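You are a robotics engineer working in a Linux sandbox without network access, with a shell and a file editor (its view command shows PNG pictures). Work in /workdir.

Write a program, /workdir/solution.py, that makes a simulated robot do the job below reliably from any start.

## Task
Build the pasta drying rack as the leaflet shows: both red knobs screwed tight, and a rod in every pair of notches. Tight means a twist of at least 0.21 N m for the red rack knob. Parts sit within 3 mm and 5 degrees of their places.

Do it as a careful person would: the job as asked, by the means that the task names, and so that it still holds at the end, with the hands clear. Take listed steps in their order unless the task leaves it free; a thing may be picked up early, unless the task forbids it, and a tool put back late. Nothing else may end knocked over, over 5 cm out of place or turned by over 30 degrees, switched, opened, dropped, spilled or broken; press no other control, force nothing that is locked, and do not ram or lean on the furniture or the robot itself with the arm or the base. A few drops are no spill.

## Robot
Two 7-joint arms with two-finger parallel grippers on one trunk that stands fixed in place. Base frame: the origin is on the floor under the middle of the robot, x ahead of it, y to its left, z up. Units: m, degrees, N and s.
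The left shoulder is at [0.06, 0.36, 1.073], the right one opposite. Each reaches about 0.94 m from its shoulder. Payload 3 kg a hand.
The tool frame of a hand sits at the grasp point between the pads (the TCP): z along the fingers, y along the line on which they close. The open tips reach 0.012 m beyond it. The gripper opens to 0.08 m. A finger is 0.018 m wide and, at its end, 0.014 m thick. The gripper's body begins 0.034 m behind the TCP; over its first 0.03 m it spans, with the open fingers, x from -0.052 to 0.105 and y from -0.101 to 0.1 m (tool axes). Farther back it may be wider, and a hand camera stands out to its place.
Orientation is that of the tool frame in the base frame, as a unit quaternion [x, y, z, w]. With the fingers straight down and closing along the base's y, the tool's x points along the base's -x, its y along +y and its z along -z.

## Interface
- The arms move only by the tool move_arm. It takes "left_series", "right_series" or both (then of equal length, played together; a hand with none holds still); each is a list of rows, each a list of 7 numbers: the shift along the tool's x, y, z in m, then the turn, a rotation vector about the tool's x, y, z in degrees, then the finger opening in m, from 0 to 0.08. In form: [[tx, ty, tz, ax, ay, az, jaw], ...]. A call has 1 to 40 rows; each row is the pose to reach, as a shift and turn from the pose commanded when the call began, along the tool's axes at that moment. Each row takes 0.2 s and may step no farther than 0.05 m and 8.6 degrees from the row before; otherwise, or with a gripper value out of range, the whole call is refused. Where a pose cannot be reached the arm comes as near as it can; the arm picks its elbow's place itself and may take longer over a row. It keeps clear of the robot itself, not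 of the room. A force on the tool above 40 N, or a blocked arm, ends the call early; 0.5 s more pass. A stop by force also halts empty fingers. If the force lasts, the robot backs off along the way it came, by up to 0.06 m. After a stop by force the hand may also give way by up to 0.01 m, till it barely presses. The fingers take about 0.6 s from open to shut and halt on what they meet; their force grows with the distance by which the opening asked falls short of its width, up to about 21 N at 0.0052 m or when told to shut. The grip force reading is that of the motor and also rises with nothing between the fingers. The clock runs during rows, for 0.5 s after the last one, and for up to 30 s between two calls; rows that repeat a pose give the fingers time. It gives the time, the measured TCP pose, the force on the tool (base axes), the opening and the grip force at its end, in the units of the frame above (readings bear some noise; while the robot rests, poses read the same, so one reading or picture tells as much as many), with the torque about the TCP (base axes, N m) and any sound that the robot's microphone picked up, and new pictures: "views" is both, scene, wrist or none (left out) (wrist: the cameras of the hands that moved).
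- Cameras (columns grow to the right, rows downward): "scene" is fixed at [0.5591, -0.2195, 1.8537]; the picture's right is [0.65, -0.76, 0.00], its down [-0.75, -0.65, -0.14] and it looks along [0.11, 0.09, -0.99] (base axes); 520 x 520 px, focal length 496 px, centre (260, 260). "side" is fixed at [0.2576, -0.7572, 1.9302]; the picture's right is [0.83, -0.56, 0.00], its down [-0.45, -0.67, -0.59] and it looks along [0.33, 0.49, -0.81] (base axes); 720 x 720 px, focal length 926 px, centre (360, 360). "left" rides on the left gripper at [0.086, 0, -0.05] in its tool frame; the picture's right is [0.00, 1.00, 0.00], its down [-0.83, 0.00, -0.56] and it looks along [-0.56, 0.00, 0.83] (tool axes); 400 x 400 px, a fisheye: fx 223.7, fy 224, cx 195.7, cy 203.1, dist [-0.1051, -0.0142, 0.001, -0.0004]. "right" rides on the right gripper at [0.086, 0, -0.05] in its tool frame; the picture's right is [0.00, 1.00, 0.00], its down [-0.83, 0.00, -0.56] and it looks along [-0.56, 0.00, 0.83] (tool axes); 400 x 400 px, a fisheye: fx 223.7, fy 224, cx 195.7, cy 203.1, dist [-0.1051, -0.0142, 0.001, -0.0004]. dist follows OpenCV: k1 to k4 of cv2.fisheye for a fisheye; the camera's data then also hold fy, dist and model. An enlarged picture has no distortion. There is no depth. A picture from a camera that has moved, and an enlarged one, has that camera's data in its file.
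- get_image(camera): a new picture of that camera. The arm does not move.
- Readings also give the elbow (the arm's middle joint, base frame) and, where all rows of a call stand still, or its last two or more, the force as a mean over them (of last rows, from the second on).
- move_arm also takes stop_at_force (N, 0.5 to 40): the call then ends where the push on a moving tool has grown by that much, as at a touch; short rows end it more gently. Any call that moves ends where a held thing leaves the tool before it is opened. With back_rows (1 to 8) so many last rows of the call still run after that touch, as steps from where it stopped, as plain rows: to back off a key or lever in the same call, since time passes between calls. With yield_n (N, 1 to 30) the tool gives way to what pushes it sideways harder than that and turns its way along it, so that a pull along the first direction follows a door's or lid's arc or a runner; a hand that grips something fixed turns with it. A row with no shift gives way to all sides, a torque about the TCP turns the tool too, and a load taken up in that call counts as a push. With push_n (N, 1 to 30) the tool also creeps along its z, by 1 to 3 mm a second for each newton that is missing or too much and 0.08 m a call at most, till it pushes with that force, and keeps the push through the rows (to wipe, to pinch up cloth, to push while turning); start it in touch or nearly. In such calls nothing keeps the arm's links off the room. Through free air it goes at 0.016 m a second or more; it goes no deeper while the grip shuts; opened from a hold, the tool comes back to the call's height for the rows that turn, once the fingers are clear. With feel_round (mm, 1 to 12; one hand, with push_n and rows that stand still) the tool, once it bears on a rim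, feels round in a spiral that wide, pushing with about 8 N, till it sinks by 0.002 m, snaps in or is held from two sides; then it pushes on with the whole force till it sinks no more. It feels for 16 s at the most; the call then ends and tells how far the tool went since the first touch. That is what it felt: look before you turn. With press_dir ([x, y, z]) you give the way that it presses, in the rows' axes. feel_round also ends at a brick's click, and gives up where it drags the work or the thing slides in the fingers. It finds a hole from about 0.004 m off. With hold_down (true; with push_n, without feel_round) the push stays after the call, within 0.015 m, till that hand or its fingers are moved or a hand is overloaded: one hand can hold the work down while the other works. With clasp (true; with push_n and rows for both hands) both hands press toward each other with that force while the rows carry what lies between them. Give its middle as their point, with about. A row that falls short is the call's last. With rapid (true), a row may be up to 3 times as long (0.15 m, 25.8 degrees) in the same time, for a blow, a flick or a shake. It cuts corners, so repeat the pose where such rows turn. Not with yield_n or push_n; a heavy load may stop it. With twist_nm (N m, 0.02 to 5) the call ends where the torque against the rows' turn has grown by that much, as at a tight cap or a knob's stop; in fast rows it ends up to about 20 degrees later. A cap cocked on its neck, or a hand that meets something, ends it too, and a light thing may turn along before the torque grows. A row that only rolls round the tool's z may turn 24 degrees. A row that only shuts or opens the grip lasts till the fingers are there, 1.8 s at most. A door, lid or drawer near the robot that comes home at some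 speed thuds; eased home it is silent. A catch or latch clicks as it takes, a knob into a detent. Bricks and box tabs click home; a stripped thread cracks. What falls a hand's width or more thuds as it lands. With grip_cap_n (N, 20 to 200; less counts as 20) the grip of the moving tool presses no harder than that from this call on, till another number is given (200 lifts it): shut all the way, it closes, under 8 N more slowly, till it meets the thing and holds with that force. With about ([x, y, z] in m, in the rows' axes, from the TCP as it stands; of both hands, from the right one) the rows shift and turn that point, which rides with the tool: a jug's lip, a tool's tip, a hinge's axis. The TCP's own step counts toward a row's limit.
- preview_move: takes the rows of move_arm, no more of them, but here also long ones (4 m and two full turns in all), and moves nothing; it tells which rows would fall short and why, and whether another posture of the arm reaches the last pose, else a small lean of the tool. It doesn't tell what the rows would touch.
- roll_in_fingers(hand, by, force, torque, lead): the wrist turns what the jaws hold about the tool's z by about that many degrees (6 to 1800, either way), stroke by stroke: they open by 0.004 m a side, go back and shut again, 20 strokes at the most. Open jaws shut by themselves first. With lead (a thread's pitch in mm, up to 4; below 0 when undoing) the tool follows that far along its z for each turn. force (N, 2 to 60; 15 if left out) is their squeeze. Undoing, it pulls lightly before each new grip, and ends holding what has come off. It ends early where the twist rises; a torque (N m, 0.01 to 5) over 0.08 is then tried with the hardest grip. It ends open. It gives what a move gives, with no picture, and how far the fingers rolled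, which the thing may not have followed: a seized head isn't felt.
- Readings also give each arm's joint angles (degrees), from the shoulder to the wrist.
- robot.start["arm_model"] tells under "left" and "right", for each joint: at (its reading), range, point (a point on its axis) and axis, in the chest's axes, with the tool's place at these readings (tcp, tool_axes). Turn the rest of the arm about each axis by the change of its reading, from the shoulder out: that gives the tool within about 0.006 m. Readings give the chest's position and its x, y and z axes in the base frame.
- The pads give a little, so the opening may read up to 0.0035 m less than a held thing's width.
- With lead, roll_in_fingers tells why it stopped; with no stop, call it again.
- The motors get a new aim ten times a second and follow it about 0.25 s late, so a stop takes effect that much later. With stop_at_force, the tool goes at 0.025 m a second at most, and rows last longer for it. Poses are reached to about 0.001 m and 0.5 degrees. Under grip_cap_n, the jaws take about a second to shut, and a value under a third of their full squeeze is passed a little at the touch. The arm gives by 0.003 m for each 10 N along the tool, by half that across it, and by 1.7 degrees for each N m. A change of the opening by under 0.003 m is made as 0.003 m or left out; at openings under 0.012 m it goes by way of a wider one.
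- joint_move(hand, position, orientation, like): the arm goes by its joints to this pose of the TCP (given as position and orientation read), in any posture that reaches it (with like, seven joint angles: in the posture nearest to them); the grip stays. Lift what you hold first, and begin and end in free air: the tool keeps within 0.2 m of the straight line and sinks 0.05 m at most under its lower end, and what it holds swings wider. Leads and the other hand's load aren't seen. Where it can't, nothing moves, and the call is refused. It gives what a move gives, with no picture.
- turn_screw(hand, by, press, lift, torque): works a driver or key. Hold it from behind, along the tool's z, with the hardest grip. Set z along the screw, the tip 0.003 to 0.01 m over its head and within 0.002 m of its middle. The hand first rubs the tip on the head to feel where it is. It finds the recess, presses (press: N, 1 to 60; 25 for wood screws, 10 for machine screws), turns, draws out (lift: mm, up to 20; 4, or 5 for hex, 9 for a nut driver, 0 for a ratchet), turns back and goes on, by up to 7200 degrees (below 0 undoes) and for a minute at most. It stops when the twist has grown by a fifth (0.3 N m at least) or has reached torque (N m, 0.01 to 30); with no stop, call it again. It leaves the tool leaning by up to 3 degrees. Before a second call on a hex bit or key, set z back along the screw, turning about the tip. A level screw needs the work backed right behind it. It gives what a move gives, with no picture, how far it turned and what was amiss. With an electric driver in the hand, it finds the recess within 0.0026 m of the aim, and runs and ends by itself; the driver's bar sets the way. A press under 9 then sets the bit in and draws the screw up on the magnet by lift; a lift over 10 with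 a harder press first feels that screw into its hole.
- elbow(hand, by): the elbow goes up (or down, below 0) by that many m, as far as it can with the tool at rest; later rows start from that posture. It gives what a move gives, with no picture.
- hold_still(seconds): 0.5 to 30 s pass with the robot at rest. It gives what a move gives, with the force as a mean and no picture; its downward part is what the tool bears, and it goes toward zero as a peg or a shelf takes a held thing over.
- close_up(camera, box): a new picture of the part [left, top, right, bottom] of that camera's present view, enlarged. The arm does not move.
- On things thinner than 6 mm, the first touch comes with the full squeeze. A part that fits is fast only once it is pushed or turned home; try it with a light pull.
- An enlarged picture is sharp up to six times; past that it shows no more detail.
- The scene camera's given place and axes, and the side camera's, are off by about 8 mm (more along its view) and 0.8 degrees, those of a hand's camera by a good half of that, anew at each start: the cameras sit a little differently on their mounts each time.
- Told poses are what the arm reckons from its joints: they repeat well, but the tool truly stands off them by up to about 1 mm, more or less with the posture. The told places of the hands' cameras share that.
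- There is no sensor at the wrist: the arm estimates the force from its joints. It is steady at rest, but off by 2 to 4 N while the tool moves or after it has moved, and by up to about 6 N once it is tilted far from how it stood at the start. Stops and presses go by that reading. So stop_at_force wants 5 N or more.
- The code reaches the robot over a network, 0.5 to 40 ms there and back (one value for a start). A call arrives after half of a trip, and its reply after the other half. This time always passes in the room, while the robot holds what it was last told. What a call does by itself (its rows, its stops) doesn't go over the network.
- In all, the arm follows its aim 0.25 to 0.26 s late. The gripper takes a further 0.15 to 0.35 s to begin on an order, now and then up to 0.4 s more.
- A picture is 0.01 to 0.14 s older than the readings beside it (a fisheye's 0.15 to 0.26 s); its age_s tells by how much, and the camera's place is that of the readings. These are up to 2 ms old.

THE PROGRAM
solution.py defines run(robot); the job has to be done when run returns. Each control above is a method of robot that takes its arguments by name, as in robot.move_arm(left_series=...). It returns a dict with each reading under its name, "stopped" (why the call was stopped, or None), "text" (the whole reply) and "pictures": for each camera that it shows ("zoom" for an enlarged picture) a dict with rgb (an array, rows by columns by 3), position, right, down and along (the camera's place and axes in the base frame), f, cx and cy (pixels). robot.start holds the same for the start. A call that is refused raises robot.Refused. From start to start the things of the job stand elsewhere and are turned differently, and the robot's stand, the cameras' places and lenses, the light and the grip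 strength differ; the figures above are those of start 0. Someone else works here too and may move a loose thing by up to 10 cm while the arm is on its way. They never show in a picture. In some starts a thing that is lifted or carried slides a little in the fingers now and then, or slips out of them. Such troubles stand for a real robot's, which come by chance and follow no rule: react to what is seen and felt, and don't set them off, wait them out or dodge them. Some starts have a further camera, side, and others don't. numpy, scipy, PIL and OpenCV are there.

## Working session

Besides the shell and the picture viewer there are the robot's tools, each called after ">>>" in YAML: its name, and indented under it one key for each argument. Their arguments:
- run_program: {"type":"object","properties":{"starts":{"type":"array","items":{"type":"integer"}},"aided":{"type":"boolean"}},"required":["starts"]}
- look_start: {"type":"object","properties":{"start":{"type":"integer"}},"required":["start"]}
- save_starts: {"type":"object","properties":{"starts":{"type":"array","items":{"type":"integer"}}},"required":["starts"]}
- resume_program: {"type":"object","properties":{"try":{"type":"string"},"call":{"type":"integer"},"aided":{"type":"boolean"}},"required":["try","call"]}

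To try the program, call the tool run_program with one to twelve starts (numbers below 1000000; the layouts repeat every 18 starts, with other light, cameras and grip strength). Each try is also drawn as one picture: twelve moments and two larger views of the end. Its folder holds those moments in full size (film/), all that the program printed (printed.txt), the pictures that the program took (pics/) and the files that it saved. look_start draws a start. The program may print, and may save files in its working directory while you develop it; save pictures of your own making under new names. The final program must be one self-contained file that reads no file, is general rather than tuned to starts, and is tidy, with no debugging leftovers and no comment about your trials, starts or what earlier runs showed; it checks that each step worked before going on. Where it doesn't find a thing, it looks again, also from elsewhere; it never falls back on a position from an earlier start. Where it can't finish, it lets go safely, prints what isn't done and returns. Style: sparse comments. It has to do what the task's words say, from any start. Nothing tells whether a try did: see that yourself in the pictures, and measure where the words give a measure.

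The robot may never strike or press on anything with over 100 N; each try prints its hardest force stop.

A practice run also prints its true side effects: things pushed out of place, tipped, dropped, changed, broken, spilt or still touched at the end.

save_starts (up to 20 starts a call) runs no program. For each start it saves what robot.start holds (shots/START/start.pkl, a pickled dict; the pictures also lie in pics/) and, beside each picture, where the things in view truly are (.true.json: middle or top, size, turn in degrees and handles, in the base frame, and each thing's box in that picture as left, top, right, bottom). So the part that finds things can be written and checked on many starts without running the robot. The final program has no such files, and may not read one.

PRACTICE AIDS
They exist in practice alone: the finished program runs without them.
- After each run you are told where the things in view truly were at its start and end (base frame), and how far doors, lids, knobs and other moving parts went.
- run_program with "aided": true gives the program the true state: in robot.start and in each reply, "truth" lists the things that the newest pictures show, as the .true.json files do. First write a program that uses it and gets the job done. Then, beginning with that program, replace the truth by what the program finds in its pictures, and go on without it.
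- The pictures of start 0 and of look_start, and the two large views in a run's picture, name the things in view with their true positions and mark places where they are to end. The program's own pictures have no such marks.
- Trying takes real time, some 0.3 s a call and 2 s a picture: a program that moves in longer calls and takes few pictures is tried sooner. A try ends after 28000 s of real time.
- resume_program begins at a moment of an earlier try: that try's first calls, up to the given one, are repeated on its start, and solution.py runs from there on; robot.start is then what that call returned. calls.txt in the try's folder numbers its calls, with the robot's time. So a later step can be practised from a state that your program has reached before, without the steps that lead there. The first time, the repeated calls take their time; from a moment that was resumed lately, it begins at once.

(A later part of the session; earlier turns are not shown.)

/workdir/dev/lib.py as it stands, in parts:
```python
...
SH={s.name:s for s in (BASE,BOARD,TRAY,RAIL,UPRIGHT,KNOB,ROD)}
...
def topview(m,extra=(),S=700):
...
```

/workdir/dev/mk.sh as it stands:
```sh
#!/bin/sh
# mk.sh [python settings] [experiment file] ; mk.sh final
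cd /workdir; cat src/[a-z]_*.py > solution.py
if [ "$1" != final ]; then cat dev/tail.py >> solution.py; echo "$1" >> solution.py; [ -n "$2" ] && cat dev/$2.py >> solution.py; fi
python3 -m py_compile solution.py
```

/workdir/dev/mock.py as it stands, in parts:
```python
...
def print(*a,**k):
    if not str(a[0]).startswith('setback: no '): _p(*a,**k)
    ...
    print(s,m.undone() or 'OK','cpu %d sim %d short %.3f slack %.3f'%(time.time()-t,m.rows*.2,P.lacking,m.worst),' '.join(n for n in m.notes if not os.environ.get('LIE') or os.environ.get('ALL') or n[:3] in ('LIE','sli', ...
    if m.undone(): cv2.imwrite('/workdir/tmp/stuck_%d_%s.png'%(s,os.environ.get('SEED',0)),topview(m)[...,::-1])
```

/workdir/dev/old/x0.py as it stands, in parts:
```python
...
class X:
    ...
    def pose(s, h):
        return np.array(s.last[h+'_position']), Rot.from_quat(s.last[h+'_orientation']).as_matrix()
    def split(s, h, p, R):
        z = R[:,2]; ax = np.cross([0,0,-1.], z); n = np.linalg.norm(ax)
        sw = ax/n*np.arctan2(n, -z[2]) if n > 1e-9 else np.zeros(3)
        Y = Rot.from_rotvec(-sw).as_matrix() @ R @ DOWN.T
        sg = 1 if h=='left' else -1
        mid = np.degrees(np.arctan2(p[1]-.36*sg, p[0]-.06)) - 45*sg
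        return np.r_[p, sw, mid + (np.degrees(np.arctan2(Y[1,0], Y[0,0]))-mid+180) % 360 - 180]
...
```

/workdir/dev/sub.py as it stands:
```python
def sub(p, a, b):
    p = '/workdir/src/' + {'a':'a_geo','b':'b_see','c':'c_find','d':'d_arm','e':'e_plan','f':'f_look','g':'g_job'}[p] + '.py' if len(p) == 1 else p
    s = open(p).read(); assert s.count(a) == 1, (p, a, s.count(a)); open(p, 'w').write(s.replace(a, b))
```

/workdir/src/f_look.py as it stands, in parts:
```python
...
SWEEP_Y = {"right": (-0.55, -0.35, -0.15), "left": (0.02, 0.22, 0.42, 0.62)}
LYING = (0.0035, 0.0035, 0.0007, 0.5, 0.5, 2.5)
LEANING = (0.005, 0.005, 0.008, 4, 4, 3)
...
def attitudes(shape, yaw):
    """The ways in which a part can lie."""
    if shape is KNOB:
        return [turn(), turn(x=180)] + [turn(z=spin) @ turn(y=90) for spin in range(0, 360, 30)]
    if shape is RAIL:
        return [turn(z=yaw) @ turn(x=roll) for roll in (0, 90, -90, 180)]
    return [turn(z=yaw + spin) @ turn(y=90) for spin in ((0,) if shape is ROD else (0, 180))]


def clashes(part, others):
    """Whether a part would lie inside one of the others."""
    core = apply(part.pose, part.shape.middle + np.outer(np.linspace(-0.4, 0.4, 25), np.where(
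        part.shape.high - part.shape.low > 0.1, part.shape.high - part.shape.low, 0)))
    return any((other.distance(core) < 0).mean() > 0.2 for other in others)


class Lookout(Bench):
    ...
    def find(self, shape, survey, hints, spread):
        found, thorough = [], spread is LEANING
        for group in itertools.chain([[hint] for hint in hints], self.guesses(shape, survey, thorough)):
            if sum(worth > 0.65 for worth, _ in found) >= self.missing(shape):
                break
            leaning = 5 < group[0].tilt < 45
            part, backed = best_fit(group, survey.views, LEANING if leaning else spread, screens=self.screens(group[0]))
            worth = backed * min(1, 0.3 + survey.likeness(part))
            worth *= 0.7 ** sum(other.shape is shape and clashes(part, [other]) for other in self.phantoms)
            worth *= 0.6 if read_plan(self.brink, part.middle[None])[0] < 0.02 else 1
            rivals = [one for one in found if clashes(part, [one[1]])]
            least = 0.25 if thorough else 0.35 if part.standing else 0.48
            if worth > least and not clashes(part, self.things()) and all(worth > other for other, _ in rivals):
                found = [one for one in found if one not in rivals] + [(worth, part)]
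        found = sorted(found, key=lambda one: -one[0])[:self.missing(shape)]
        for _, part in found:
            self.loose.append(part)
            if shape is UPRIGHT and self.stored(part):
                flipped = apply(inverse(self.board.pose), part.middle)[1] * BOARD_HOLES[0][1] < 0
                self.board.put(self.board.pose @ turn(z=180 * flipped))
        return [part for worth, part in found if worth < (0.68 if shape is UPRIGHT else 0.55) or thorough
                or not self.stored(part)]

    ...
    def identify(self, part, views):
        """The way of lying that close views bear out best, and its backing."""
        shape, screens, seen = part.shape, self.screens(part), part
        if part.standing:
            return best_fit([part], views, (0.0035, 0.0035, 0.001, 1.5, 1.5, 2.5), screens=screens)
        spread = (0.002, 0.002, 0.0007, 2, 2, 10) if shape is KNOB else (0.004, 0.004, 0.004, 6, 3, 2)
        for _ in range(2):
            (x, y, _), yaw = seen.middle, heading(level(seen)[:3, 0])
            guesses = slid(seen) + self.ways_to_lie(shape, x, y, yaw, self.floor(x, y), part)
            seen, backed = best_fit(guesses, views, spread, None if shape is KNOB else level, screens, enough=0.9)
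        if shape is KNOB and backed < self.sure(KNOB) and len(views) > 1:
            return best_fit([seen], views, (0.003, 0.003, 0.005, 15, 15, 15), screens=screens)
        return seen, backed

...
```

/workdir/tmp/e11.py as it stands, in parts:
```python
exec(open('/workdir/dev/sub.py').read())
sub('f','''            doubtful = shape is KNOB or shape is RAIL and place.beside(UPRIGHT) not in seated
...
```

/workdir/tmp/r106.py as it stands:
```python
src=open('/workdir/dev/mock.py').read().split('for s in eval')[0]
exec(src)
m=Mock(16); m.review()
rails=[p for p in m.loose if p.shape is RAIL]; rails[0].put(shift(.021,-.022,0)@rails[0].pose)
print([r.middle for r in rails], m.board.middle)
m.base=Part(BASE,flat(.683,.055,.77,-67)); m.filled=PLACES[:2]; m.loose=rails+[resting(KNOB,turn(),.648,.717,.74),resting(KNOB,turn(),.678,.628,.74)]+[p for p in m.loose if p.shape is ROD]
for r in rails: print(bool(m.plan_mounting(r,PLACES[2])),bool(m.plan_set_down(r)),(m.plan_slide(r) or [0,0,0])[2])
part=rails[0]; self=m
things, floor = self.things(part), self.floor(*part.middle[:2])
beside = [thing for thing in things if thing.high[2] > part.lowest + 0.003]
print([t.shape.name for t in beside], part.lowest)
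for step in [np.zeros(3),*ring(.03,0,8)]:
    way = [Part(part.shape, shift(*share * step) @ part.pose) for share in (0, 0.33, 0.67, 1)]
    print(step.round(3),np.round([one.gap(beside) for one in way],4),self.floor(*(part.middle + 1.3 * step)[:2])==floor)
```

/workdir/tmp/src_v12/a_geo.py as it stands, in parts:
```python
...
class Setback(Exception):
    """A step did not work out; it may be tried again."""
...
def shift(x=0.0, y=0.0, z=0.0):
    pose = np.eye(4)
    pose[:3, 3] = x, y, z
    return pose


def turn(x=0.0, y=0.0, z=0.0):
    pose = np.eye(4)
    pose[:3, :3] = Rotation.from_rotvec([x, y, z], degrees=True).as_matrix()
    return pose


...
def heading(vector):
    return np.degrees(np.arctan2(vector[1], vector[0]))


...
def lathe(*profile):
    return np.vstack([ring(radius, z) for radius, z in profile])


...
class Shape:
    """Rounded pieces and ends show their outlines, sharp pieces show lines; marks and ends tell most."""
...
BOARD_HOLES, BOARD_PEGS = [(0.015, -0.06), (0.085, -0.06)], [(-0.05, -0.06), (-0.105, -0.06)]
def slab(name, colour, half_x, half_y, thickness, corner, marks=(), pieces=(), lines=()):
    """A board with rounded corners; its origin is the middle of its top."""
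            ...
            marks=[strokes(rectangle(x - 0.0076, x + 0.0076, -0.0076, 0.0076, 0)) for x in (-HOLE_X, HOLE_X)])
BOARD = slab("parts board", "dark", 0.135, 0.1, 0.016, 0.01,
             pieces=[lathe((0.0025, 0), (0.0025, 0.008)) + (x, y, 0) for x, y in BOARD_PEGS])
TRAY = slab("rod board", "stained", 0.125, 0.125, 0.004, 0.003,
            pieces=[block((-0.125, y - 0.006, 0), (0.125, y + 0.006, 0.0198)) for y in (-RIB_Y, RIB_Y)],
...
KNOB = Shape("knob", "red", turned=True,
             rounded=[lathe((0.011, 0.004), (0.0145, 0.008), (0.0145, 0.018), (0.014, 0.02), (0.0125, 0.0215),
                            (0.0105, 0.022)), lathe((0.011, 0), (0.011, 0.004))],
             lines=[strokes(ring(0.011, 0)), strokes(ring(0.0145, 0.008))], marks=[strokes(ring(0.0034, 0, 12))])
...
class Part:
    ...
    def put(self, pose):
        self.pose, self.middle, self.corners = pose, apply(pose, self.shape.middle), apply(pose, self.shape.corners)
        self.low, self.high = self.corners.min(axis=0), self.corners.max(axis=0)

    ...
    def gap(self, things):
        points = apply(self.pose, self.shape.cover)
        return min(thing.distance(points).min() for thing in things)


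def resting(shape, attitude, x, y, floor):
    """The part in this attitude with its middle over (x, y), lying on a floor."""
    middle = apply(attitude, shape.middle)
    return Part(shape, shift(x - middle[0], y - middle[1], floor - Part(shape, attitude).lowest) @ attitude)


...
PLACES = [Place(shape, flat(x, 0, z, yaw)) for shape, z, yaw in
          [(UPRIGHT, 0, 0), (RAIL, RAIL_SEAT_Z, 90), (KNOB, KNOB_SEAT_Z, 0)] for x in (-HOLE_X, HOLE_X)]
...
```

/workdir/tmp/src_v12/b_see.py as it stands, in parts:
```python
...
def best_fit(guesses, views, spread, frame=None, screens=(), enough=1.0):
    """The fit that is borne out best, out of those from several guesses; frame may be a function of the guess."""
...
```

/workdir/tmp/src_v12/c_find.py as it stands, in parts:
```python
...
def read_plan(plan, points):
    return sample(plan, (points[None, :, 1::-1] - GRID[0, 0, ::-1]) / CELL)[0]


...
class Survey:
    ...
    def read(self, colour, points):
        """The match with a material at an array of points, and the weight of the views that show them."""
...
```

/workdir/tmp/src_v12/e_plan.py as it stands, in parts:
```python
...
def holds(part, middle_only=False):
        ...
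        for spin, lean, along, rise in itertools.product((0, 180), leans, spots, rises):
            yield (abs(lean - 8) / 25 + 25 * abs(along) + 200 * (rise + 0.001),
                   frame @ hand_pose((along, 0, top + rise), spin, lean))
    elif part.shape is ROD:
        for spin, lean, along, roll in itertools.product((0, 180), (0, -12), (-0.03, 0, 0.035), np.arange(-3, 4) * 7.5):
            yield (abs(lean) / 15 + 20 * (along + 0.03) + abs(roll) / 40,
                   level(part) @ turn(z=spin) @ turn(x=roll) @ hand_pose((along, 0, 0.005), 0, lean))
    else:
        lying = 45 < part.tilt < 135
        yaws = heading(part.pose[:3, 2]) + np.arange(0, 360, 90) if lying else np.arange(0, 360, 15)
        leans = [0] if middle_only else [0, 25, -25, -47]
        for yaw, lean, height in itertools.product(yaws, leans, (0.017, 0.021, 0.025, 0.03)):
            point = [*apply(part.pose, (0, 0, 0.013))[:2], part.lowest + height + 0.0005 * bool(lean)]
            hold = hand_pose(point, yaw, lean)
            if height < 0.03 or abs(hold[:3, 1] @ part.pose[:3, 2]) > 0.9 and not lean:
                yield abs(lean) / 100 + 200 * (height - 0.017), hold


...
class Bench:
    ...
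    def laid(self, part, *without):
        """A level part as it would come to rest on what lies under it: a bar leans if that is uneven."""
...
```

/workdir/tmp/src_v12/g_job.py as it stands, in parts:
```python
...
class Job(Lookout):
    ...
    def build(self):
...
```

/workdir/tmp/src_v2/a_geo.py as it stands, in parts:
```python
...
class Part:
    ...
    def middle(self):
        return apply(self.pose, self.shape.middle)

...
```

View /workdir/tmp/a.png

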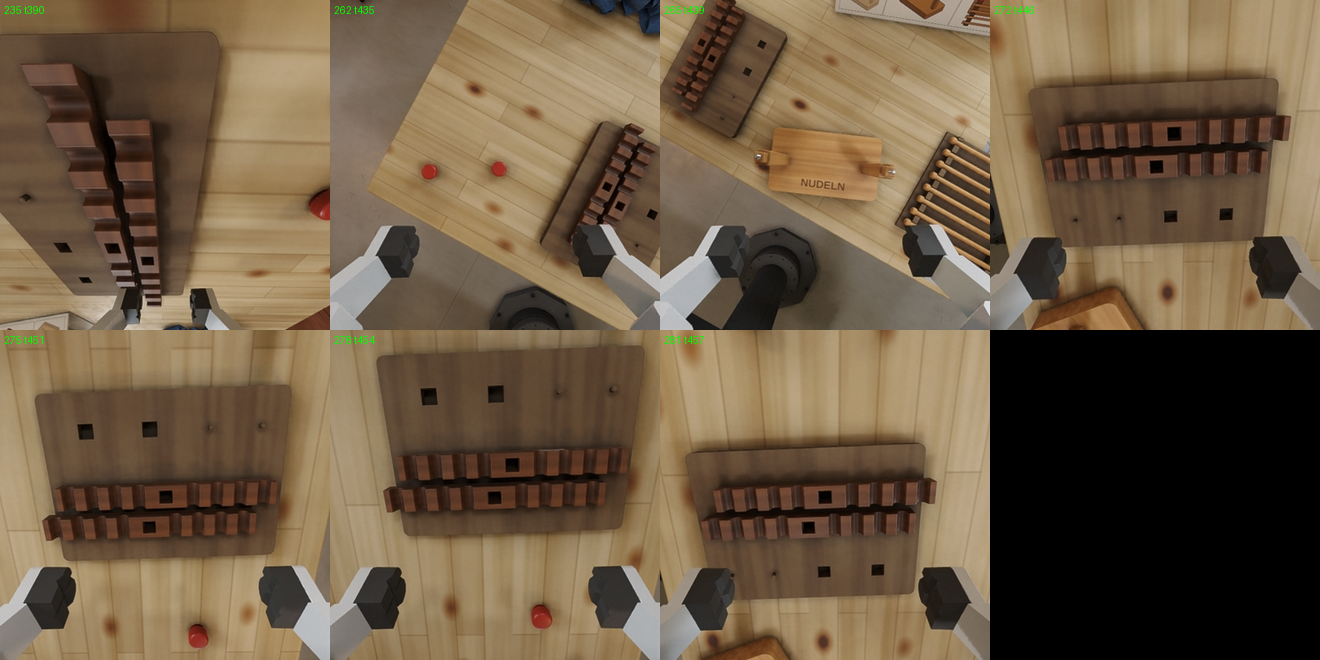

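```bash
cd /workdir; cat > tmp/e12.py <<'EOF'
exec(open('/workdir/dev/sub.py').read())
sub('a','''BOARD = slab("parts board", "dark", 0.135, 0.1, 0.016, 0.01,
             pieces=[lathe((0.0025, 0), (0.0025, 0.008)) + (x, y, 0) for x, y in BOARD_PEGS])
''','''PEGS = Shape("pegs", None, sharp=[lathe((0.0025, 0), (0.0025, 0.008)) + (x, y, 0) for x, y in BOARD_PEGS])
BOARD = slab("parts board", "dark", 0.135, 0.1, 0.016, 0.01, pieces=[peg.points for peg in PEGS.solids])
''')
sub('e','''        beside = [thing for thing in things if thing.high[2] > part.lowest + 0.003]
''','''        beside = [Part(PEGS, thing.pose) if thing is self.board and floor == thing.pose[2, 3] else thing
                  for thing in things if thing.high[2] > part.lowest + 0.003]
''')
sub('f','''        return [turn(), turn(x=180)] + [turn(z=spin) @ turn(y=90) for spin in range(0, 360, 30)]
''','''        return [turn(), turn(x=180)] + [turn(z=spin) @ turn(y=90) for spin in range(0, 360, 30)] + [
            turn(z=spin) @ turn(y=KNOB_CONE_TILT) for spin in range(0, 360, 30)]
''')
sub('f','''LYING = (0.0035''','''KNOB_CONE_TILT = 66.4
LYING = (0.0035''')
sub('f','''            return best_fit([seen], views, (0.003, 0.003, 0.005, 15, 15, 15), screens=screens)
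''','''            leaning = [shift(*seen.middle) @ turn(z=spin) @ turn(y=tilt) @ shift(*-KNOB.middle)
                       for tilt in (30, 60, 120, 150) for spin in range(0, 360, 45)]
            guesses = [seen] + [Part(KNOB, pose) for pose in leaning]
            return best_fit(guesses, views, (0.003, 0.003, 0.005, 15, 15, 15), screens=screens, enough=0.88)
''')
sub('f','''            worth *= 0.7 ** sum(other.shape is shape and clashes(part, [other]) for other in self.phantoms)
            worth *= 0.6 if read_plan(self.brink, part.middle[None])[0] < 0.02 else 1
            rivals = [one for one in found if clashes(part, [one[1]])]
            least = 0.25 if thorough else 0.35 if part.standing else 0.48
''','''            worth *= 0.6 if read_plan(self.brink, part.middle[None])[0] < 0.02 else 1
            rivals = [one for one in found if clashes(part, [one[1]])]
            least = 0 if thorough and worth > 0.5 else 0.25 if thorough else 0.35 if part.standing else 0.48
            worth *= 0.7 ** sum(other.shape is shape and clashes(part, [other]) for other in self.phantoms)
''')
sub('e','''        lying = 45 < part.tilt < 135
        yaws = heading(part.pose[:3, 2]) + np.arange(0, 360, 90) if lying else np.arange(0, 360, 15)
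''','''        step = 90 if 80 < part.tilt < 100 else 180 if 20 < part.tilt < 160 else 15
        yaws = np.arange(0, 360, step) + (heading(part.pose[:3, 2]) if step > 15 else 0)
''')
EOF
python tmp/e12.py; awk 'length>120 {print FILENAME":"FNR}' src/*.py; timeout 300 python tmp/r106.py | head -3
cat > dev/nudge.py <<'EOF'
"""nudge.py SHAPE layouts seeds: a part is moved by up to 10 cm to a cramped place when its turn comes"""
src=open('/workdir/dev/mock.py').read().split('for s in eval')[0]
exec(src)
shape=SH[sys.argv[1]]
class Done(BaseException): pass
class N(Mock):
    done=False
    def route(self,arm,goal): return [goal] if not self.done else super().route(arm,goal)
    def clamp(self,arm,part,hold):
        if part.shape is shape and not self.done and self.rng.random()<.6:
            self.done=True; others=[t for t in self.things(part) if t not in self.slabs or self.floor(*part.middle[:2])<t.pose[2,3]]
            for k in range(3000):
                a,r=self.rng.uniform(0,6.283),self.rng.uniform(.02,.1); yaw=self.rng.choice([0,0,self.rng.uniform(-20,20)])
                x,y=part.middle[:2]+r*np.array([np.cos(a),np.sin(a)])
                if self.floor(x,y)!=self.floor(*part.middle[:2]) and k<1500: continue
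                A=turn(z=yaw)@part.pose if not os.environ.get('CONE') else turn(z=self.rng.uniform(0,360))@turn(y=66.4)
                p=resting(shape,A,x,y,self.floor(x,y)); p=p if shape is KNOB else self.laid(p,part)
                g=p.gap(others+[Part(PEGS,self.board.pose)])
                if .002<g<.018+k*3e-5 and read_plan(self.brink,p.middle[None])[0]>.025: break
            part.put(p.pose); self.notes=['(%.3f,%.3f,%.3f tilt%d gap%.3f)'%(*p.middle,p.tilt,g)]; self.t0=time.time()
            raise Setback('no moved')
        return super().clamp(arm,part,hold)
    def advance(self):
        if all(p in self.filled for p in PLACES if p.shape is shape): raise Done
        if self.doubt>1.6: raise KeyboardInterrupt
        return super().advance()
for s in eval(sys.argv[2]):
  for seed in eval(sys.argv[3]):
    m=N(s); m.rng=np.random.default_rng(100*s+seed); ok=False
    try: m.build()
    except Done: ok=True
    except KeyboardInterrupt: pass
    if m.done and (not ok or os.environ.get('ALL')): print(s,seed,'OK' if ok else 'STUCK','doubt%.1f'%m.doubt,' '.join(n for n in m.notes if n[:3] in (shape.name[:3],'sli','tip','rol') or n[0]=='('),flush=True)
    elif m.done: print('.',end='',flush=True)
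    if not ok: cv2.imwrite('/workdir/tmp/stuck_%d_%s.png'%(s,seed),topview(m)[...,::-1])
EOF
rm -f tmp/stuck_*; (timeout 500 python dev/nudge.py rail "range(18)" "range(3)" > tmp/o1.txt 2>&1 & timeout 500 python dev/nudge.py knob "range(18)" "range(3)" > tmp/o2.txt 2>&1; wait); cut -c1-220 tmp/o1.txt; echo; cut -c1-220 tmp/o2.txt
```

```text
[array([0.781, 0.42 , 0.765]), array([0.761, 0.384, 0.765])] [0.7623 0.3715 0.752 ]
False False [0.0078 0.029  0.    ]
False False [ 0.0212 -0.0212  0.    ]
...................................................

.....................................................
```

```bash
cd /workdir; (CONE=1 ALL=1 timeout 300 python dev/nudge.py knob "range(0,18,3)" "range(1)" > tmp/o2.txt 2>&1 & ALL=1 timeout 300 python dev/nudge.py rod "range(0,18,2)" "range(2)" > tmp/o1.txt 2>&1; wait); cut -c1-170 tmp/o2.txt; grep -c OK tmp/o1.txt; grep -v OK tmp/o1.txt | cut -c1-200; sh dev/mk.sh "MAX_SETBACKS=5"
```

```text
0 0 OK doubt0.3 (0.773,0.157,0.754 tilt66 gap0.005) knoL25>46@0.74,0.50 knoL0 slide knoL25>25@0.72,0.46 knoL25>46@0.74,0.48 knoL0
3 0 OK doubt0.3 (0.714,0.600,0.754 tilt66 gap0.014) knoL0>46@0.67,0.66 knoL0>0@0.74,0.63 knoL0 knoL0
6 0 OK doubt0.3 (0.684,0.312,0.754 tilt66 gap0.004) knoL0 slide knoL25>0@0.69,0.60 knoL25>46@0.65,0.62 knoL0
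9 0 OK doubt0.3 (0.664,0.198,0.754 tilt66 gap0.009) knoL25>0@0.72,0.55 knoL0>0@0.74,0.53 knoL47>25@0.74,0.56 knoL0 knoL0
12 0 OK doubt0.3 (0.752,0.249,0.754 tilt66 gap0.015) knoL25>46@0.68,0.65 knoL25>46@0.72,0.63 knoL0>46@0.62,0.65 knoL0 knoL0
15 0 OK doubt0.3 (0.811,0.212,0.754 tilt66 gap0.013) knoL0>46@0.70,0.60 knoL0 knoL0
16
4 0 STUCK doubt1.8 (0.704,-0.345,0.766 tilt96 gap0.003) rodR0>22 rodR0>37 rodR0>37 rodR0>37 rodR15>7
4 1 STUCK doubt1.8 (0.779,-0.261,0.767 tilt97 gap0.002) rodR7>37 rodR0>37 rodR0>37 rodR7>7
```

>>> run_program:
  starts: [106,121,107,110]
  aided: true

```text
start 106: the program ran to its end; ended at 1043 s after 621 calls; force stops 0; side effects: none; picture: runs/052_start106/film.png
truly, at the start (base frame, m): pasta rack base middle [0.705, 0.031, 0.755], turned -35.0 degrees; pasta rack upright middle [0.849, 0.314, 0.843], turned -88.0 degrees; notched rail middle [0.76, 0.442, 0.765], turned -88.0 degrees; pasta rack upright middle [0.779, 0.312, 0.843], turned -88.0 degrees; notched rail middle [0.761, 0.384, 0.765], turned -88.0 degrees; drying rod middle [0.662, -0.281, 0.76], turned -180.0 degrees; drying rod middle [0.691, -0.28, 0.76], turned 0.0 degrees; drying rod middle [0.722, -0.28, 0.76], turned -180.0 degrees; drying rod middle [0.752, -0.28, 0.76], turned -180.0 degrees; drying rod middle [0.782, -0.28, 0.76], turned -180.0 degrees; drying rod middle [0.812, -0.28, 0.76], turned -180.0 degrees; drying rod middle [0.841, -0.279, 0.76], turned 0.0 degrees; drying rod middle [0.872, -0.279, 0.76], turned -180.0 degrees; red rack knob middle [0.829, 0.235, 0.751], turned -156.0 degrees; red rack knob middle [0.675, 0.212, 0.753], turned 50.0 degrees; rod board middle [0.767, -0.28, 0.752], turned -90.0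 degrees
truly, at the end (base frame, m): pasta rack base middle [0.677, 0.071, 0.755], turned -68.0 degrees; pasta rack upright middle [0.71, -0.012, 0.85], turned -159.0 degrees; notched rail middle [0.71, -0.012, 0.929], turned -68.0 degrees; pasta rack upright middle [0.644, 0.155, 0.85], turned -158.0 degrees; notched rail middle [0.644, 0.155, 0.929], turned -69.0 degrees; drying rod middle [0.777, 0.111, 0.934], turned 21.0 degrees; drying rod middle [0.753, 0.101, 0.934], turned 22.0 degrees; drying rod middle [0.729, 0.092, 0.934], turned 21.0 degrees; drying rod middle [0.704, 0.082, 0.934], turned 21.0 degrees; drying rod middle [0.648, 0.061, 0.934], turned -159.0 degrees; drying rod middle [0.624, 0.051, 0.934], turned 22.0 degrees; drying rod middle [0.6, 0.041, 0.934], turned 21.0 degrees; drying rod middle [0.576, 0.032, 0.934], turned -158.0 degrees; red rack knob middle [0.644, 0.155, 0.949], turned 124.0 degrees; red rack knob middle [0.71, -0.012, 0.949], turned -119.0 degrees; orange tea towel middle [0.718, -0.577, 0.761], its own corners [[0.66, -0.475, 0.741], [0.747, -0.506, 0.741], [0.809, -0.523, 0.741], [0.709, -0.687, 0.741]], 25% lying open
[621] the rack is built
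calls 621 views 94 real 1217

start 121: the program ran to its end; ended at 1811 s after 1202 calls; force stops 0; side effects: none; picture: runs/052_start121/film.png
truly, at the start (base frame, m): pasta rack base middle [0.785, 0.088, 0.755], turned -30.0 degrees; pasta rack upright middle [0.855, 0.37, 0.843], turned -90.0 degrees; notched rail middle [0.797, 0.514, 0.765], turned 76.0 degrees; pasta rack upright middle [0.785, 0.37, 0.843], turned -90.0 degrees; notched rail middle [0.77, 0.442, 0.765], turned -90.0 degrees; drying rod middle [0.662, -0.248, 0.76], turned -179.0 degrees; drying rod middle [0.691, -0.247, 0.76], turned 1.0 degrees; drying rod middle [0.722, -0.246, 0.76], turned -179.0 degrees; drying rod middle [0.752, -0.246, 0.76], turned -179.0 degrees; drying rod middle [0.782, -0.245, 0.76], turned -179.0 degrees; drying rod middle [0.812, -0.244, 0.76], turned -179.0 degrees; drying rod middle [0.841, -0.244, 0.76], turned 1.0 degrees; drying rod middle [0.872, -0.243, 0.76], turned -179.0 degrees; red rack knob middle [0.821, 0.288, 0.751], turned 164.0 degrees; red rack knob middle [0.622, 0.323, 0.751], turned -113.0 degrees; rod board middle [0.767, -0.245, 0.752], turned -89.0 degrees
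truly, at the end (base frame, m): pasta rack base middle [0.6, 0.055, 0.755], turned 118.0 degrees; pasta rack upright middle [0.558, 0.135, 0.85], turned 28.0 degrees; notched rail middle [0.558, 0.135, 0.929], turned -62.0 degrees; pasta rack upright middle [0.643, -0.024, 0.85], turned -152.0 degrees; notched rail middle [0.643, -0.024, 0.929], turned -62.0 degrees; drying rod middle [0.695, 0.107, 0.934], turned 28.0 degrees; drying rod middle [0.673, 0.095, 0.934], turned 28.0 degrees; drying rod middle [0.649, 0.082, 0.934], turned 28.0 degrees; drying rod middle [0.627, 0.07, 0.934], turned 28.0 degrees; drying rod middle [0.574, 0.042, 0.934], turned -152.0 degrees; drying rod middle [0.551, 0.03, 0.934], turned 28.0 degrees; drying rod middle [0.527, 0.017, 0.934], turned 28.0 degrees; drying rod middle [0.505, 0.004, 0.934], turned 28.0 degrees; red rack knob middle [0.558, 0.135, 0.949], turned -112.0 degrees; red rack knob middle [0.643, -0.024, 0.949], turned 103.0 degrees; orange tea towel middle [0.718, -0.527, 0.761], its own corners [[0.66, -0.425, 0.741], [0.747, -0.456, 0.741], [0.809, -0.473, 0.741], [0.709, -0.637, 0.741]], 25% lying open
[204] setback: stopped in row 4 (left hand): the held thing left the tool; the commanded pose is now the measured one
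[284] setback: the fingers met something beside the rail
[530] setback: the upright does not go home
[1007] setback: the rod is not where it was
[1202] the rack is built
calls 1202 views 173 real 2056

start 107: the program ran to its end; ended at 1288 s after 781 calls; force stops 0; side effects: none; picture: runs/052_start107/film.png
truly, at the start (base frame, m): pasta rack base middle [0.734, 0.119, 0.755], turned -8.0 degrees; pasta rack upright middle [0.82, 0.314, 0.843], turned -93.0 degrees; notched rail middle [0.811, 0.436, 0.765], turned 87.0 degrees; pasta rack upright middle [0.75, 0.317, 0.843], turned -93.0 degrees; notched rail middle [0.664, 0.375, 0.765], turned 90.0 degrees; drying rod middle [0.664, -0.279, 0.76], turned -179.0 degrees; drying rod middle [0.693, -0.279, 0.76], turned 1.0 degrees; drying rod middle [0.724, -0.278, 0.76], turned -179.0 degrees; drying rod middle [0.754, -0.277, 0.76], turned -179.0 degrees; drying rod middle [0.784, -0.277, 0.76], turned -179.0 degrees; drying rod middle [0.814, -0.276, 0.76], turned -179.0 degrees; drying rod middle [0.843, -0.275, 0.76], turned 1.0 degrees; drying rod middle [0.874, -0.275, 0.76], turned -179.0 degrees; red rack knob middle [0.697, 0.297, 0.767], turned -26.0 degrees; red rack knob middle [0.633, 0.298, 0.767], turned 62.0 degrees; rod board middle [0.768, -0.277, 0.752], turned -89.0 degrees
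truly, at the end (base frame, m): pasta rack base middle [0.696, 0.079, 0.755], turned 54.0 degrees; pasta rack upright middle [0.75, 0.151, 0.85], turned -126.0 degrees; notched rail middle [0.643, 0.006, 0.929], turned 55.0 degrees; pasta rack upright middle [0.643, 0.006, 0.85], turned -128.0 degrees; notched rail middle [0.75, 0.151, 0.929], turned 54.0 degrees; drying rod middle [0.61, 0.142, 0.934], turned -36.0 degrees; drying rod middle [0.784, 0.015, 0.934], turned -36.0 degrees; drying rod middle [0.763, 0.031, 0.934], turned -36.0 degrees; drying rod middle [0.742, 0.046, 0.934], turned -36.0 degrees; drying rod middle [0.721, 0.061, 0.934], turned -36.0 degrees; drying rod middle [0.672, 0.096, 0.934], turned 144.0 degrees; drying rod middle [0.652, 0.111, 0.934], turned -36.0 degrees; drying rod middle [0.63, 0.127, 0.934], turned -36.0 degrees; red rack knob middle [0.643, 0.006, 0.949], turned -1.0 degrees; red rack knob middle [0.75, 0.151, 0.949], turned 82.0 degrees; orange tea towel middle [0.718, -0.577, 0.761], its own corners [[0.66, -0.475, 0.741], [0.747, -0.506, 0.741], [0.809, -0.523, 0.741], [0.709, -0.687, 0.741]], 25% lying open
[146] setback: stopped in row 4 (left hand): the held thing left the tool; the commanded pose is now the measured one
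[679] setback: one rod was not found
[713] setback: no rod can be taken
[781] the rack is built
calls 781 views 144 real 1480

start 110: the program ran to its end; ended at 841 s after 488 calls; force stops 0; side effects: dryer knob on the floor; picture: runs/052_start110/film.png
truly, at the start (base frame, m): pasta rack base middle [0.79, 0.103, 0.755], turned -3.0 degrees; pasta rack upright middle [0.789, 0.264, 0.843], turned -91.0 degrees; notched rail middle [0.705, 0.395, 0.765], turned -91.0 degrees; pasta rack upright middle [0.719, 0.265, 0.843], turned -91.0 degrees; notched rail middle [0.705, 0.337, 0.765], turned -91.0 degrees; drying rod middle [0.66, -0.322, 0.76], turned 178.0 degrees; drying rod middle [0.689, -0.323, 0.76], turned -2.0 degrees; drying rod middle [0.72, -0.324, 0.76], turned 178.0 degrees; drying rod middle [0.75, -0.325, 0.76], turned 178.0 degrees; drying rod middle [0.78, -0.327, 0.76], turned 178.0 degrees; drying rod middle [0.81, -0.328, 0.76], turned 178.0 degrees; drying rod middle [0.839, -0.329, 0.76], turned -2.0 degrees; drying rod middle [0.87, -0.33, 0.76], turned 178.0 degrees; red rack knob middle [0.644, 0.183, 0.751], turned -28.0 degrees; red rack knob middle [0.626, 0.293, 0.767], turned -125.0 degrees; pasta rack parts board middle [0.705, 0.325, 0.752], turned -91.0 degrees
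truly, at the end (base frame, m): 
[70] setback: the knob is not where it was
[286] setback: stopped in row 7 (left hand): the held thing left the tool; the commanded pose is now the measured one
[397] setback: one knob was not found
[428] setback: one knob was not found
[457] setback: one knob was not found
[488] setback: one knob was not found
halted
calls 488 views 102 real 898
```

```bash
cd /workdir; wc -l src/*.py; cp -r src tmp/src_v13; ls runs | tail -8; grep -n "^==\|PRINT\|STOPPED" runs/052_start110/log.txt | cut -c1-170 | head -60
```

```text
   344 src/a_geo.py
   202 src/b_see.py
   196 src/c_find.py
   204 src/d_arm.py
   441 src/e_plan.py
   331 src/f_look.py
   479 src/g_job.py
  2197 total
051_start108
051_start109
051_start121
051_start123
052_start106
052_start107
052_start110
052_start121
3:== let_go call 2 real 1 []
4:== review call 2 real 1 []
99:   STOPPED: stopped in row 8 (left hand): the force on the tool changed by as much as was asked; the commanded pose now lies on the row's line, as far along as the too
209:== advance call 67 real 101 []
210:== set_aside call 67 real 101 ['knob[0.6441 0.1836 0.752 ]']
215:== SETBACK in set_aside the knob is not where it was
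216:== SETBACK in advance the knob is not where it was
217:PRINT setback: the knob is not where it was
218:== let_go call 70 real 107 []
221:== review call 72 real 109 []
248:== inspect_rack call 95 real 131 []
374:== advance call 119 real 168 []
375:== set_aside call 119 real 168 ['knob[0.5892 0.1849 0.7517]']
397:== advance call 136 real 196 []
398:== set_aside call 136 real 196 ['knob[0.7037 0.5767 0.7529]']
535:== advance call 162 real 239 []
536:== mount call 162 real 239 ['place1']
563:   STOPPED: stopped in row 6 (left hand): the force on the tool changed by as much as was asked; the commanded pose now lies on the row's line, as far along as the to
566:== advance call 185 real 271 []
567:== tow call 185 real 271 []
584:== advance call 199 real 298 []
585:== mount call 199 real 299 ['place0']
616:== advance call 225 real 333 []
617:== mount call 225 real 333 ['place2']
650:== advance call 253 real 373 []
651:== mount call 253 real 373 ['place3']
676:   STOPPED: stopped in row 5 (left hand): the force on the tool changed by as much as was asked; the commanded pose now lies on the row's line, as far along as the to
680:== advance call 275 real 411 []
681:== mount call 275 real 411 ['place4']
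696:   STOPPED: stopped in row 7 (left hand): the held thing left the tool; the commanded pose is now the measured one
697:== SETBACK in mount stopped in row 7 (left hand): the held thing left the tool; the commanded pose is now the measured one
698:== SETBACK in advance stopped in row 7 (left hand): the held thing left the tool; the commanded pose is now the measured one
699:PRINT setback: stopped in row 7 (left hand): the held thing left the tool; the commanded pose is now the measured one
700:== let_go call 286 real 423 []
704:== review call 288 real 425 []
731:== inspect_rack call 311 real 449 []
990:== advance call 320 real 479 []
991:== mount call 320 real 479 ['place4']
1018:   STOPPED: stopped in row 2 (left hand): the force on the tool changed by as much as was asked; the commanded pose now lies on the row's line, as far along as the t
1019:== screw call 340 real 509 ['place4']
1062:   STOPPED: stopped in row 24 (left hand): the torque grew by the amount asked; the commanded pose is now the measured one
1081:== advance call 397 real 722 []
1082:== mount call 397 real 722 ['place5']
1083:== SETBACK in advance one knob was not found
1084:PRINT setback: one knob was not found
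1085:== let_go call 397 real 722 []
1088:== review call 399 real 724 []
1115:== inspect_rack call 422 real 748 []
1353:== advance call 428 real 772 []
1354:== mount call 428 real 772 ['place5']
1355:== SETBACK in advance one knob was not found
1356:PRINT setback: one knob was not found
1357:== let_go call 428 real 772 []
1358:== review call 428 real 772 []
1385:== inspect_rack call 451 real 811 []
1626:== advance call 457 real 835 []
1627:== mount call 457 real 835 ['place5']
1628:== SETBACK in advance one knob was not found
1629:PRINT setback: one knob was not found
1630:== let_go call 457 real 835 []
```

```bash
cd /workdir; python dev/drops.py 052; grep -n "^==\|PRINT\|STOPPED" runs/052_start121/log.txt | cut -c1-150 | head -70
```

```text
052_start107 146 R upright [0.82 0.31 0.95] []
052_start110 286 R knob [0.64 0.28 1.02] []
052_start121 204 R upright [0.86 0.37 0.94] []
3:== let_go call 2 real 1 []
4:== review call 2 real 1 []
123:   STOPPED: stopped in row 8 (left hand): the force on the tool changed by as much as was asked; the commanded pose now lies on the row's line, as
560:== advance call 106 real 189 []
561:== set_aside call 106 real 189 ['knob[0.8211 0.2896 0.7514]']
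590:== advance call 130 real 224 []
591:== set_aside call 130 real 224 ['knob[0.6503 0.6368 0.7541]']
618:== advance call 152 real 263 []
619:== mount call 152 real 263 ['place1']
650:== advance call 178 real 294 []
651:== tow call 178 real 294 []
670:== advance call 194 real 331 []
671:== mount call 194 real 331 ['place0']
684:   STOPPED: stopped in row 4 (left hand): the held thing left the tool; the commanded pose is now the measured one
685:== SETBACK in mount stopped in row 4 (left hand): the held thing left the tool; the commanded pose is now the measured one
686:== SETBACK in advance stopped in row 4 (left hand): the held thing left the tool; the commanded pose is now the measured one
687:PRINT setback: stopped in row 4 (left hand): the held thing left the tool; the commanded pose is now the measured one
688:== let_go call 204 real 341 []
691:== review call 206 real 344 []
718:== inspect_rack call 229 real 367 []
809:== advance call 253 real 402 []
810:== mount call 253 real 402 ['place0']
838:== advance call 276 real 432 []
839:== mount call 276 real 432 ['place2']
850:   STOPPED: stopped in row 6 (left hand): the force on the tool changed by as much as was asked; the commanded pose now lies on the row's line, as
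851:== SETBACK in mount the fingers met something beside the rail
852:== SETBACK in advance the fingers met something beside the rail
853:PRINT setback: the fingers met something beside the rail
854:== let_go call 284 real 439 []
857:== review call 286 real 441 []
884:== inspect_rack call 309 real 467 []
1044:== advance call 339 real 517 []
1045:== mount call 339 real 517 ['place1']
1074:   STOPPED: stopped in row 4 (left hand): the force on the tool changed by as much as was asked; the commanded pose now lies on the row's line, a
1082:   STOPPED: stopped in row 4 (left hand): the force on the tool changed by as much as was asked; the commanded pose now lies on the row's line, a
1090:   STOPPED: stopped in row 4 (left hand): the force on the tool changed by as much as was asked; the commanded pose now lies on the row's line, a
1095:   STOPPED: stopped in row 4 (left hand): the force on the tool changed by as much as was asked; the commanded pose now lies on the row's line, a
1102:   STOPPED: stopped in row 4 (left hand): the force on the tool changed by as much as was asked; the commanded pose now lies on the row's line, a
1107:   STOPPED: stopped in row 4 (left hand): the force on the tool changed by as much as was asked; the commanded pose now lies on the row's line, a
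1113:   STOPPED: stopped in row 4 (left hand): the force on the tool changed by as much as was asked; the commanded pose now lies on the row's line, a
1118:   STOPPED: stopped in row 4 (left hand): the force on the tool changed by as much as was asked; the commanded pose now lies on the row's line, a
1125:   STOPPED: stopped in row 4 (left hand): the force on the tool changed by as much as was asked; the commanded pose now lies on the row's line, a
1133:   STOPPED: stopped in row 3 (left hand): the force on the tool changed by as much as was asked; the commanded pose now lies on the row's line, a
1141:   STOPPED: stopped in row 4 (left hand): the force on the tool changed by as much as was asked; the commanded pose now lies on the row's line, a
1146:   STOPPED: stopped in row 4 (left hand): the force on the tool changed by as much as was asked; the commanded pose now lies on the row's line, a
1154:   STOPPED: stopped in row 4 (left hand): the force on the tool changed by as much as was asked; the commanded pose now lies on the row's line, a
1159:   STOPPED: stopped in row 4 (left hand): the force on the tool changed by as much as was asked; the commanded pose now lies on the row's line, a
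1167:   STOPPED: stopped in row 4 (left hand): the force on the tool changed by as much as was asked; the commanded pose now lies on the row's line, a
1175:   STOPPED: stopped in row 4 (left hand): the force on the tool changed by as much as was asked; the commanded pose now lies on the row's line, a
1183:   STOPPED: stopped in row 4 (left hand): the force on the tool changed by as much as was asked; the commanded pose now lies on the row's line, a
1191:   STOPPED: stopped in row 4 (left hand): the force on the tool changed by as much as was asked; the commanded pose now lies on the row's line, a
1199:   STOPPED: stopped in row 4 (left hand): the force on the tool changed by as much as was asked; the commanded pose now lies on the row's line, a
1204:   STOPPED: stopped in row 4 (left hand): the force on the tool changed by as much as was asked; the commanded pose now lies on the row's line, a
1211:   STOPPED: stopped in row 4 (left hand): the force on the tool changed by as much as was asked; the commanded pose now lies on the row's line, a
1219:   STOPPED: stopped in row 4 (left hand): the force on the tool changed by as much as was asked; the commanded pose now lies on the row's line, a
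1227:   STOPPED: stopped in row 4 (left hand): the force on the tool changed by as much as was asked; the commanded pose now lies on the row's line, a
1233:   STOPPED: stopped in row 4 (left hand): the force on the tool changed by as much as was asked; the commanded pose now lies on the row's line, a
1241:   STOPPED: stopped in row 4 (left hand): the force on the tool changed by as much as was asked; the commanded pose now lies on the row's line, a
1247:   STOPPED: stopped in row 4 (left hand): the force on the tool changed by as much as was asked; the commanded pose now lies on the row's line, a
1255:   STOPPED: stopped in row 4 (left hand): the force on the tool changed by as much as was asked; the commanded pose now lies on the row's line, a
1260:   STOPPED: stopped in row 4 (left hand): the force on the tool changed by as much as was asked; the commanded pose now lies on the row's line, a
1266:   STOPPED: stopped in row 4 (left hand): the force on the tool changed by as much as was asked; the commanded pose now lies on the row's line, a
1274:   STOPPED: stopped in row 4 (left hand): the force on the tool changed by as much as was asked; the commanded pose now lies on the row's line, a
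1282:   STOPPED: stopped in row 4 (left hand): the force on the tool changed by as much as was asked; the commanded pose now lies on the row's line, a
1290:   STOPPED: stopped in row 4 (left hand): the force on the tool changed by as much as was asked; the commanded pose now lies on the row's line, a
1296:   STOPPED: stopped in row 4 (left hand): the force on the tool changed by as much as was asked; the commanded pose now lies on the row's line, a
1302:   STOPPED: stopped in row 4 (left hand): the force on the tool changed by as much as was asked; the commanded pose now lies on the row's line, a
1310:   STOPPED: stopped in row 4 (left hand): the force on the tool changed by as much as was asked; the commanded pose now lies on the row's line, a
1312:== SETBACK in mount the upright does not go home
1313:== SETBACK in advance the upright does not go home
```

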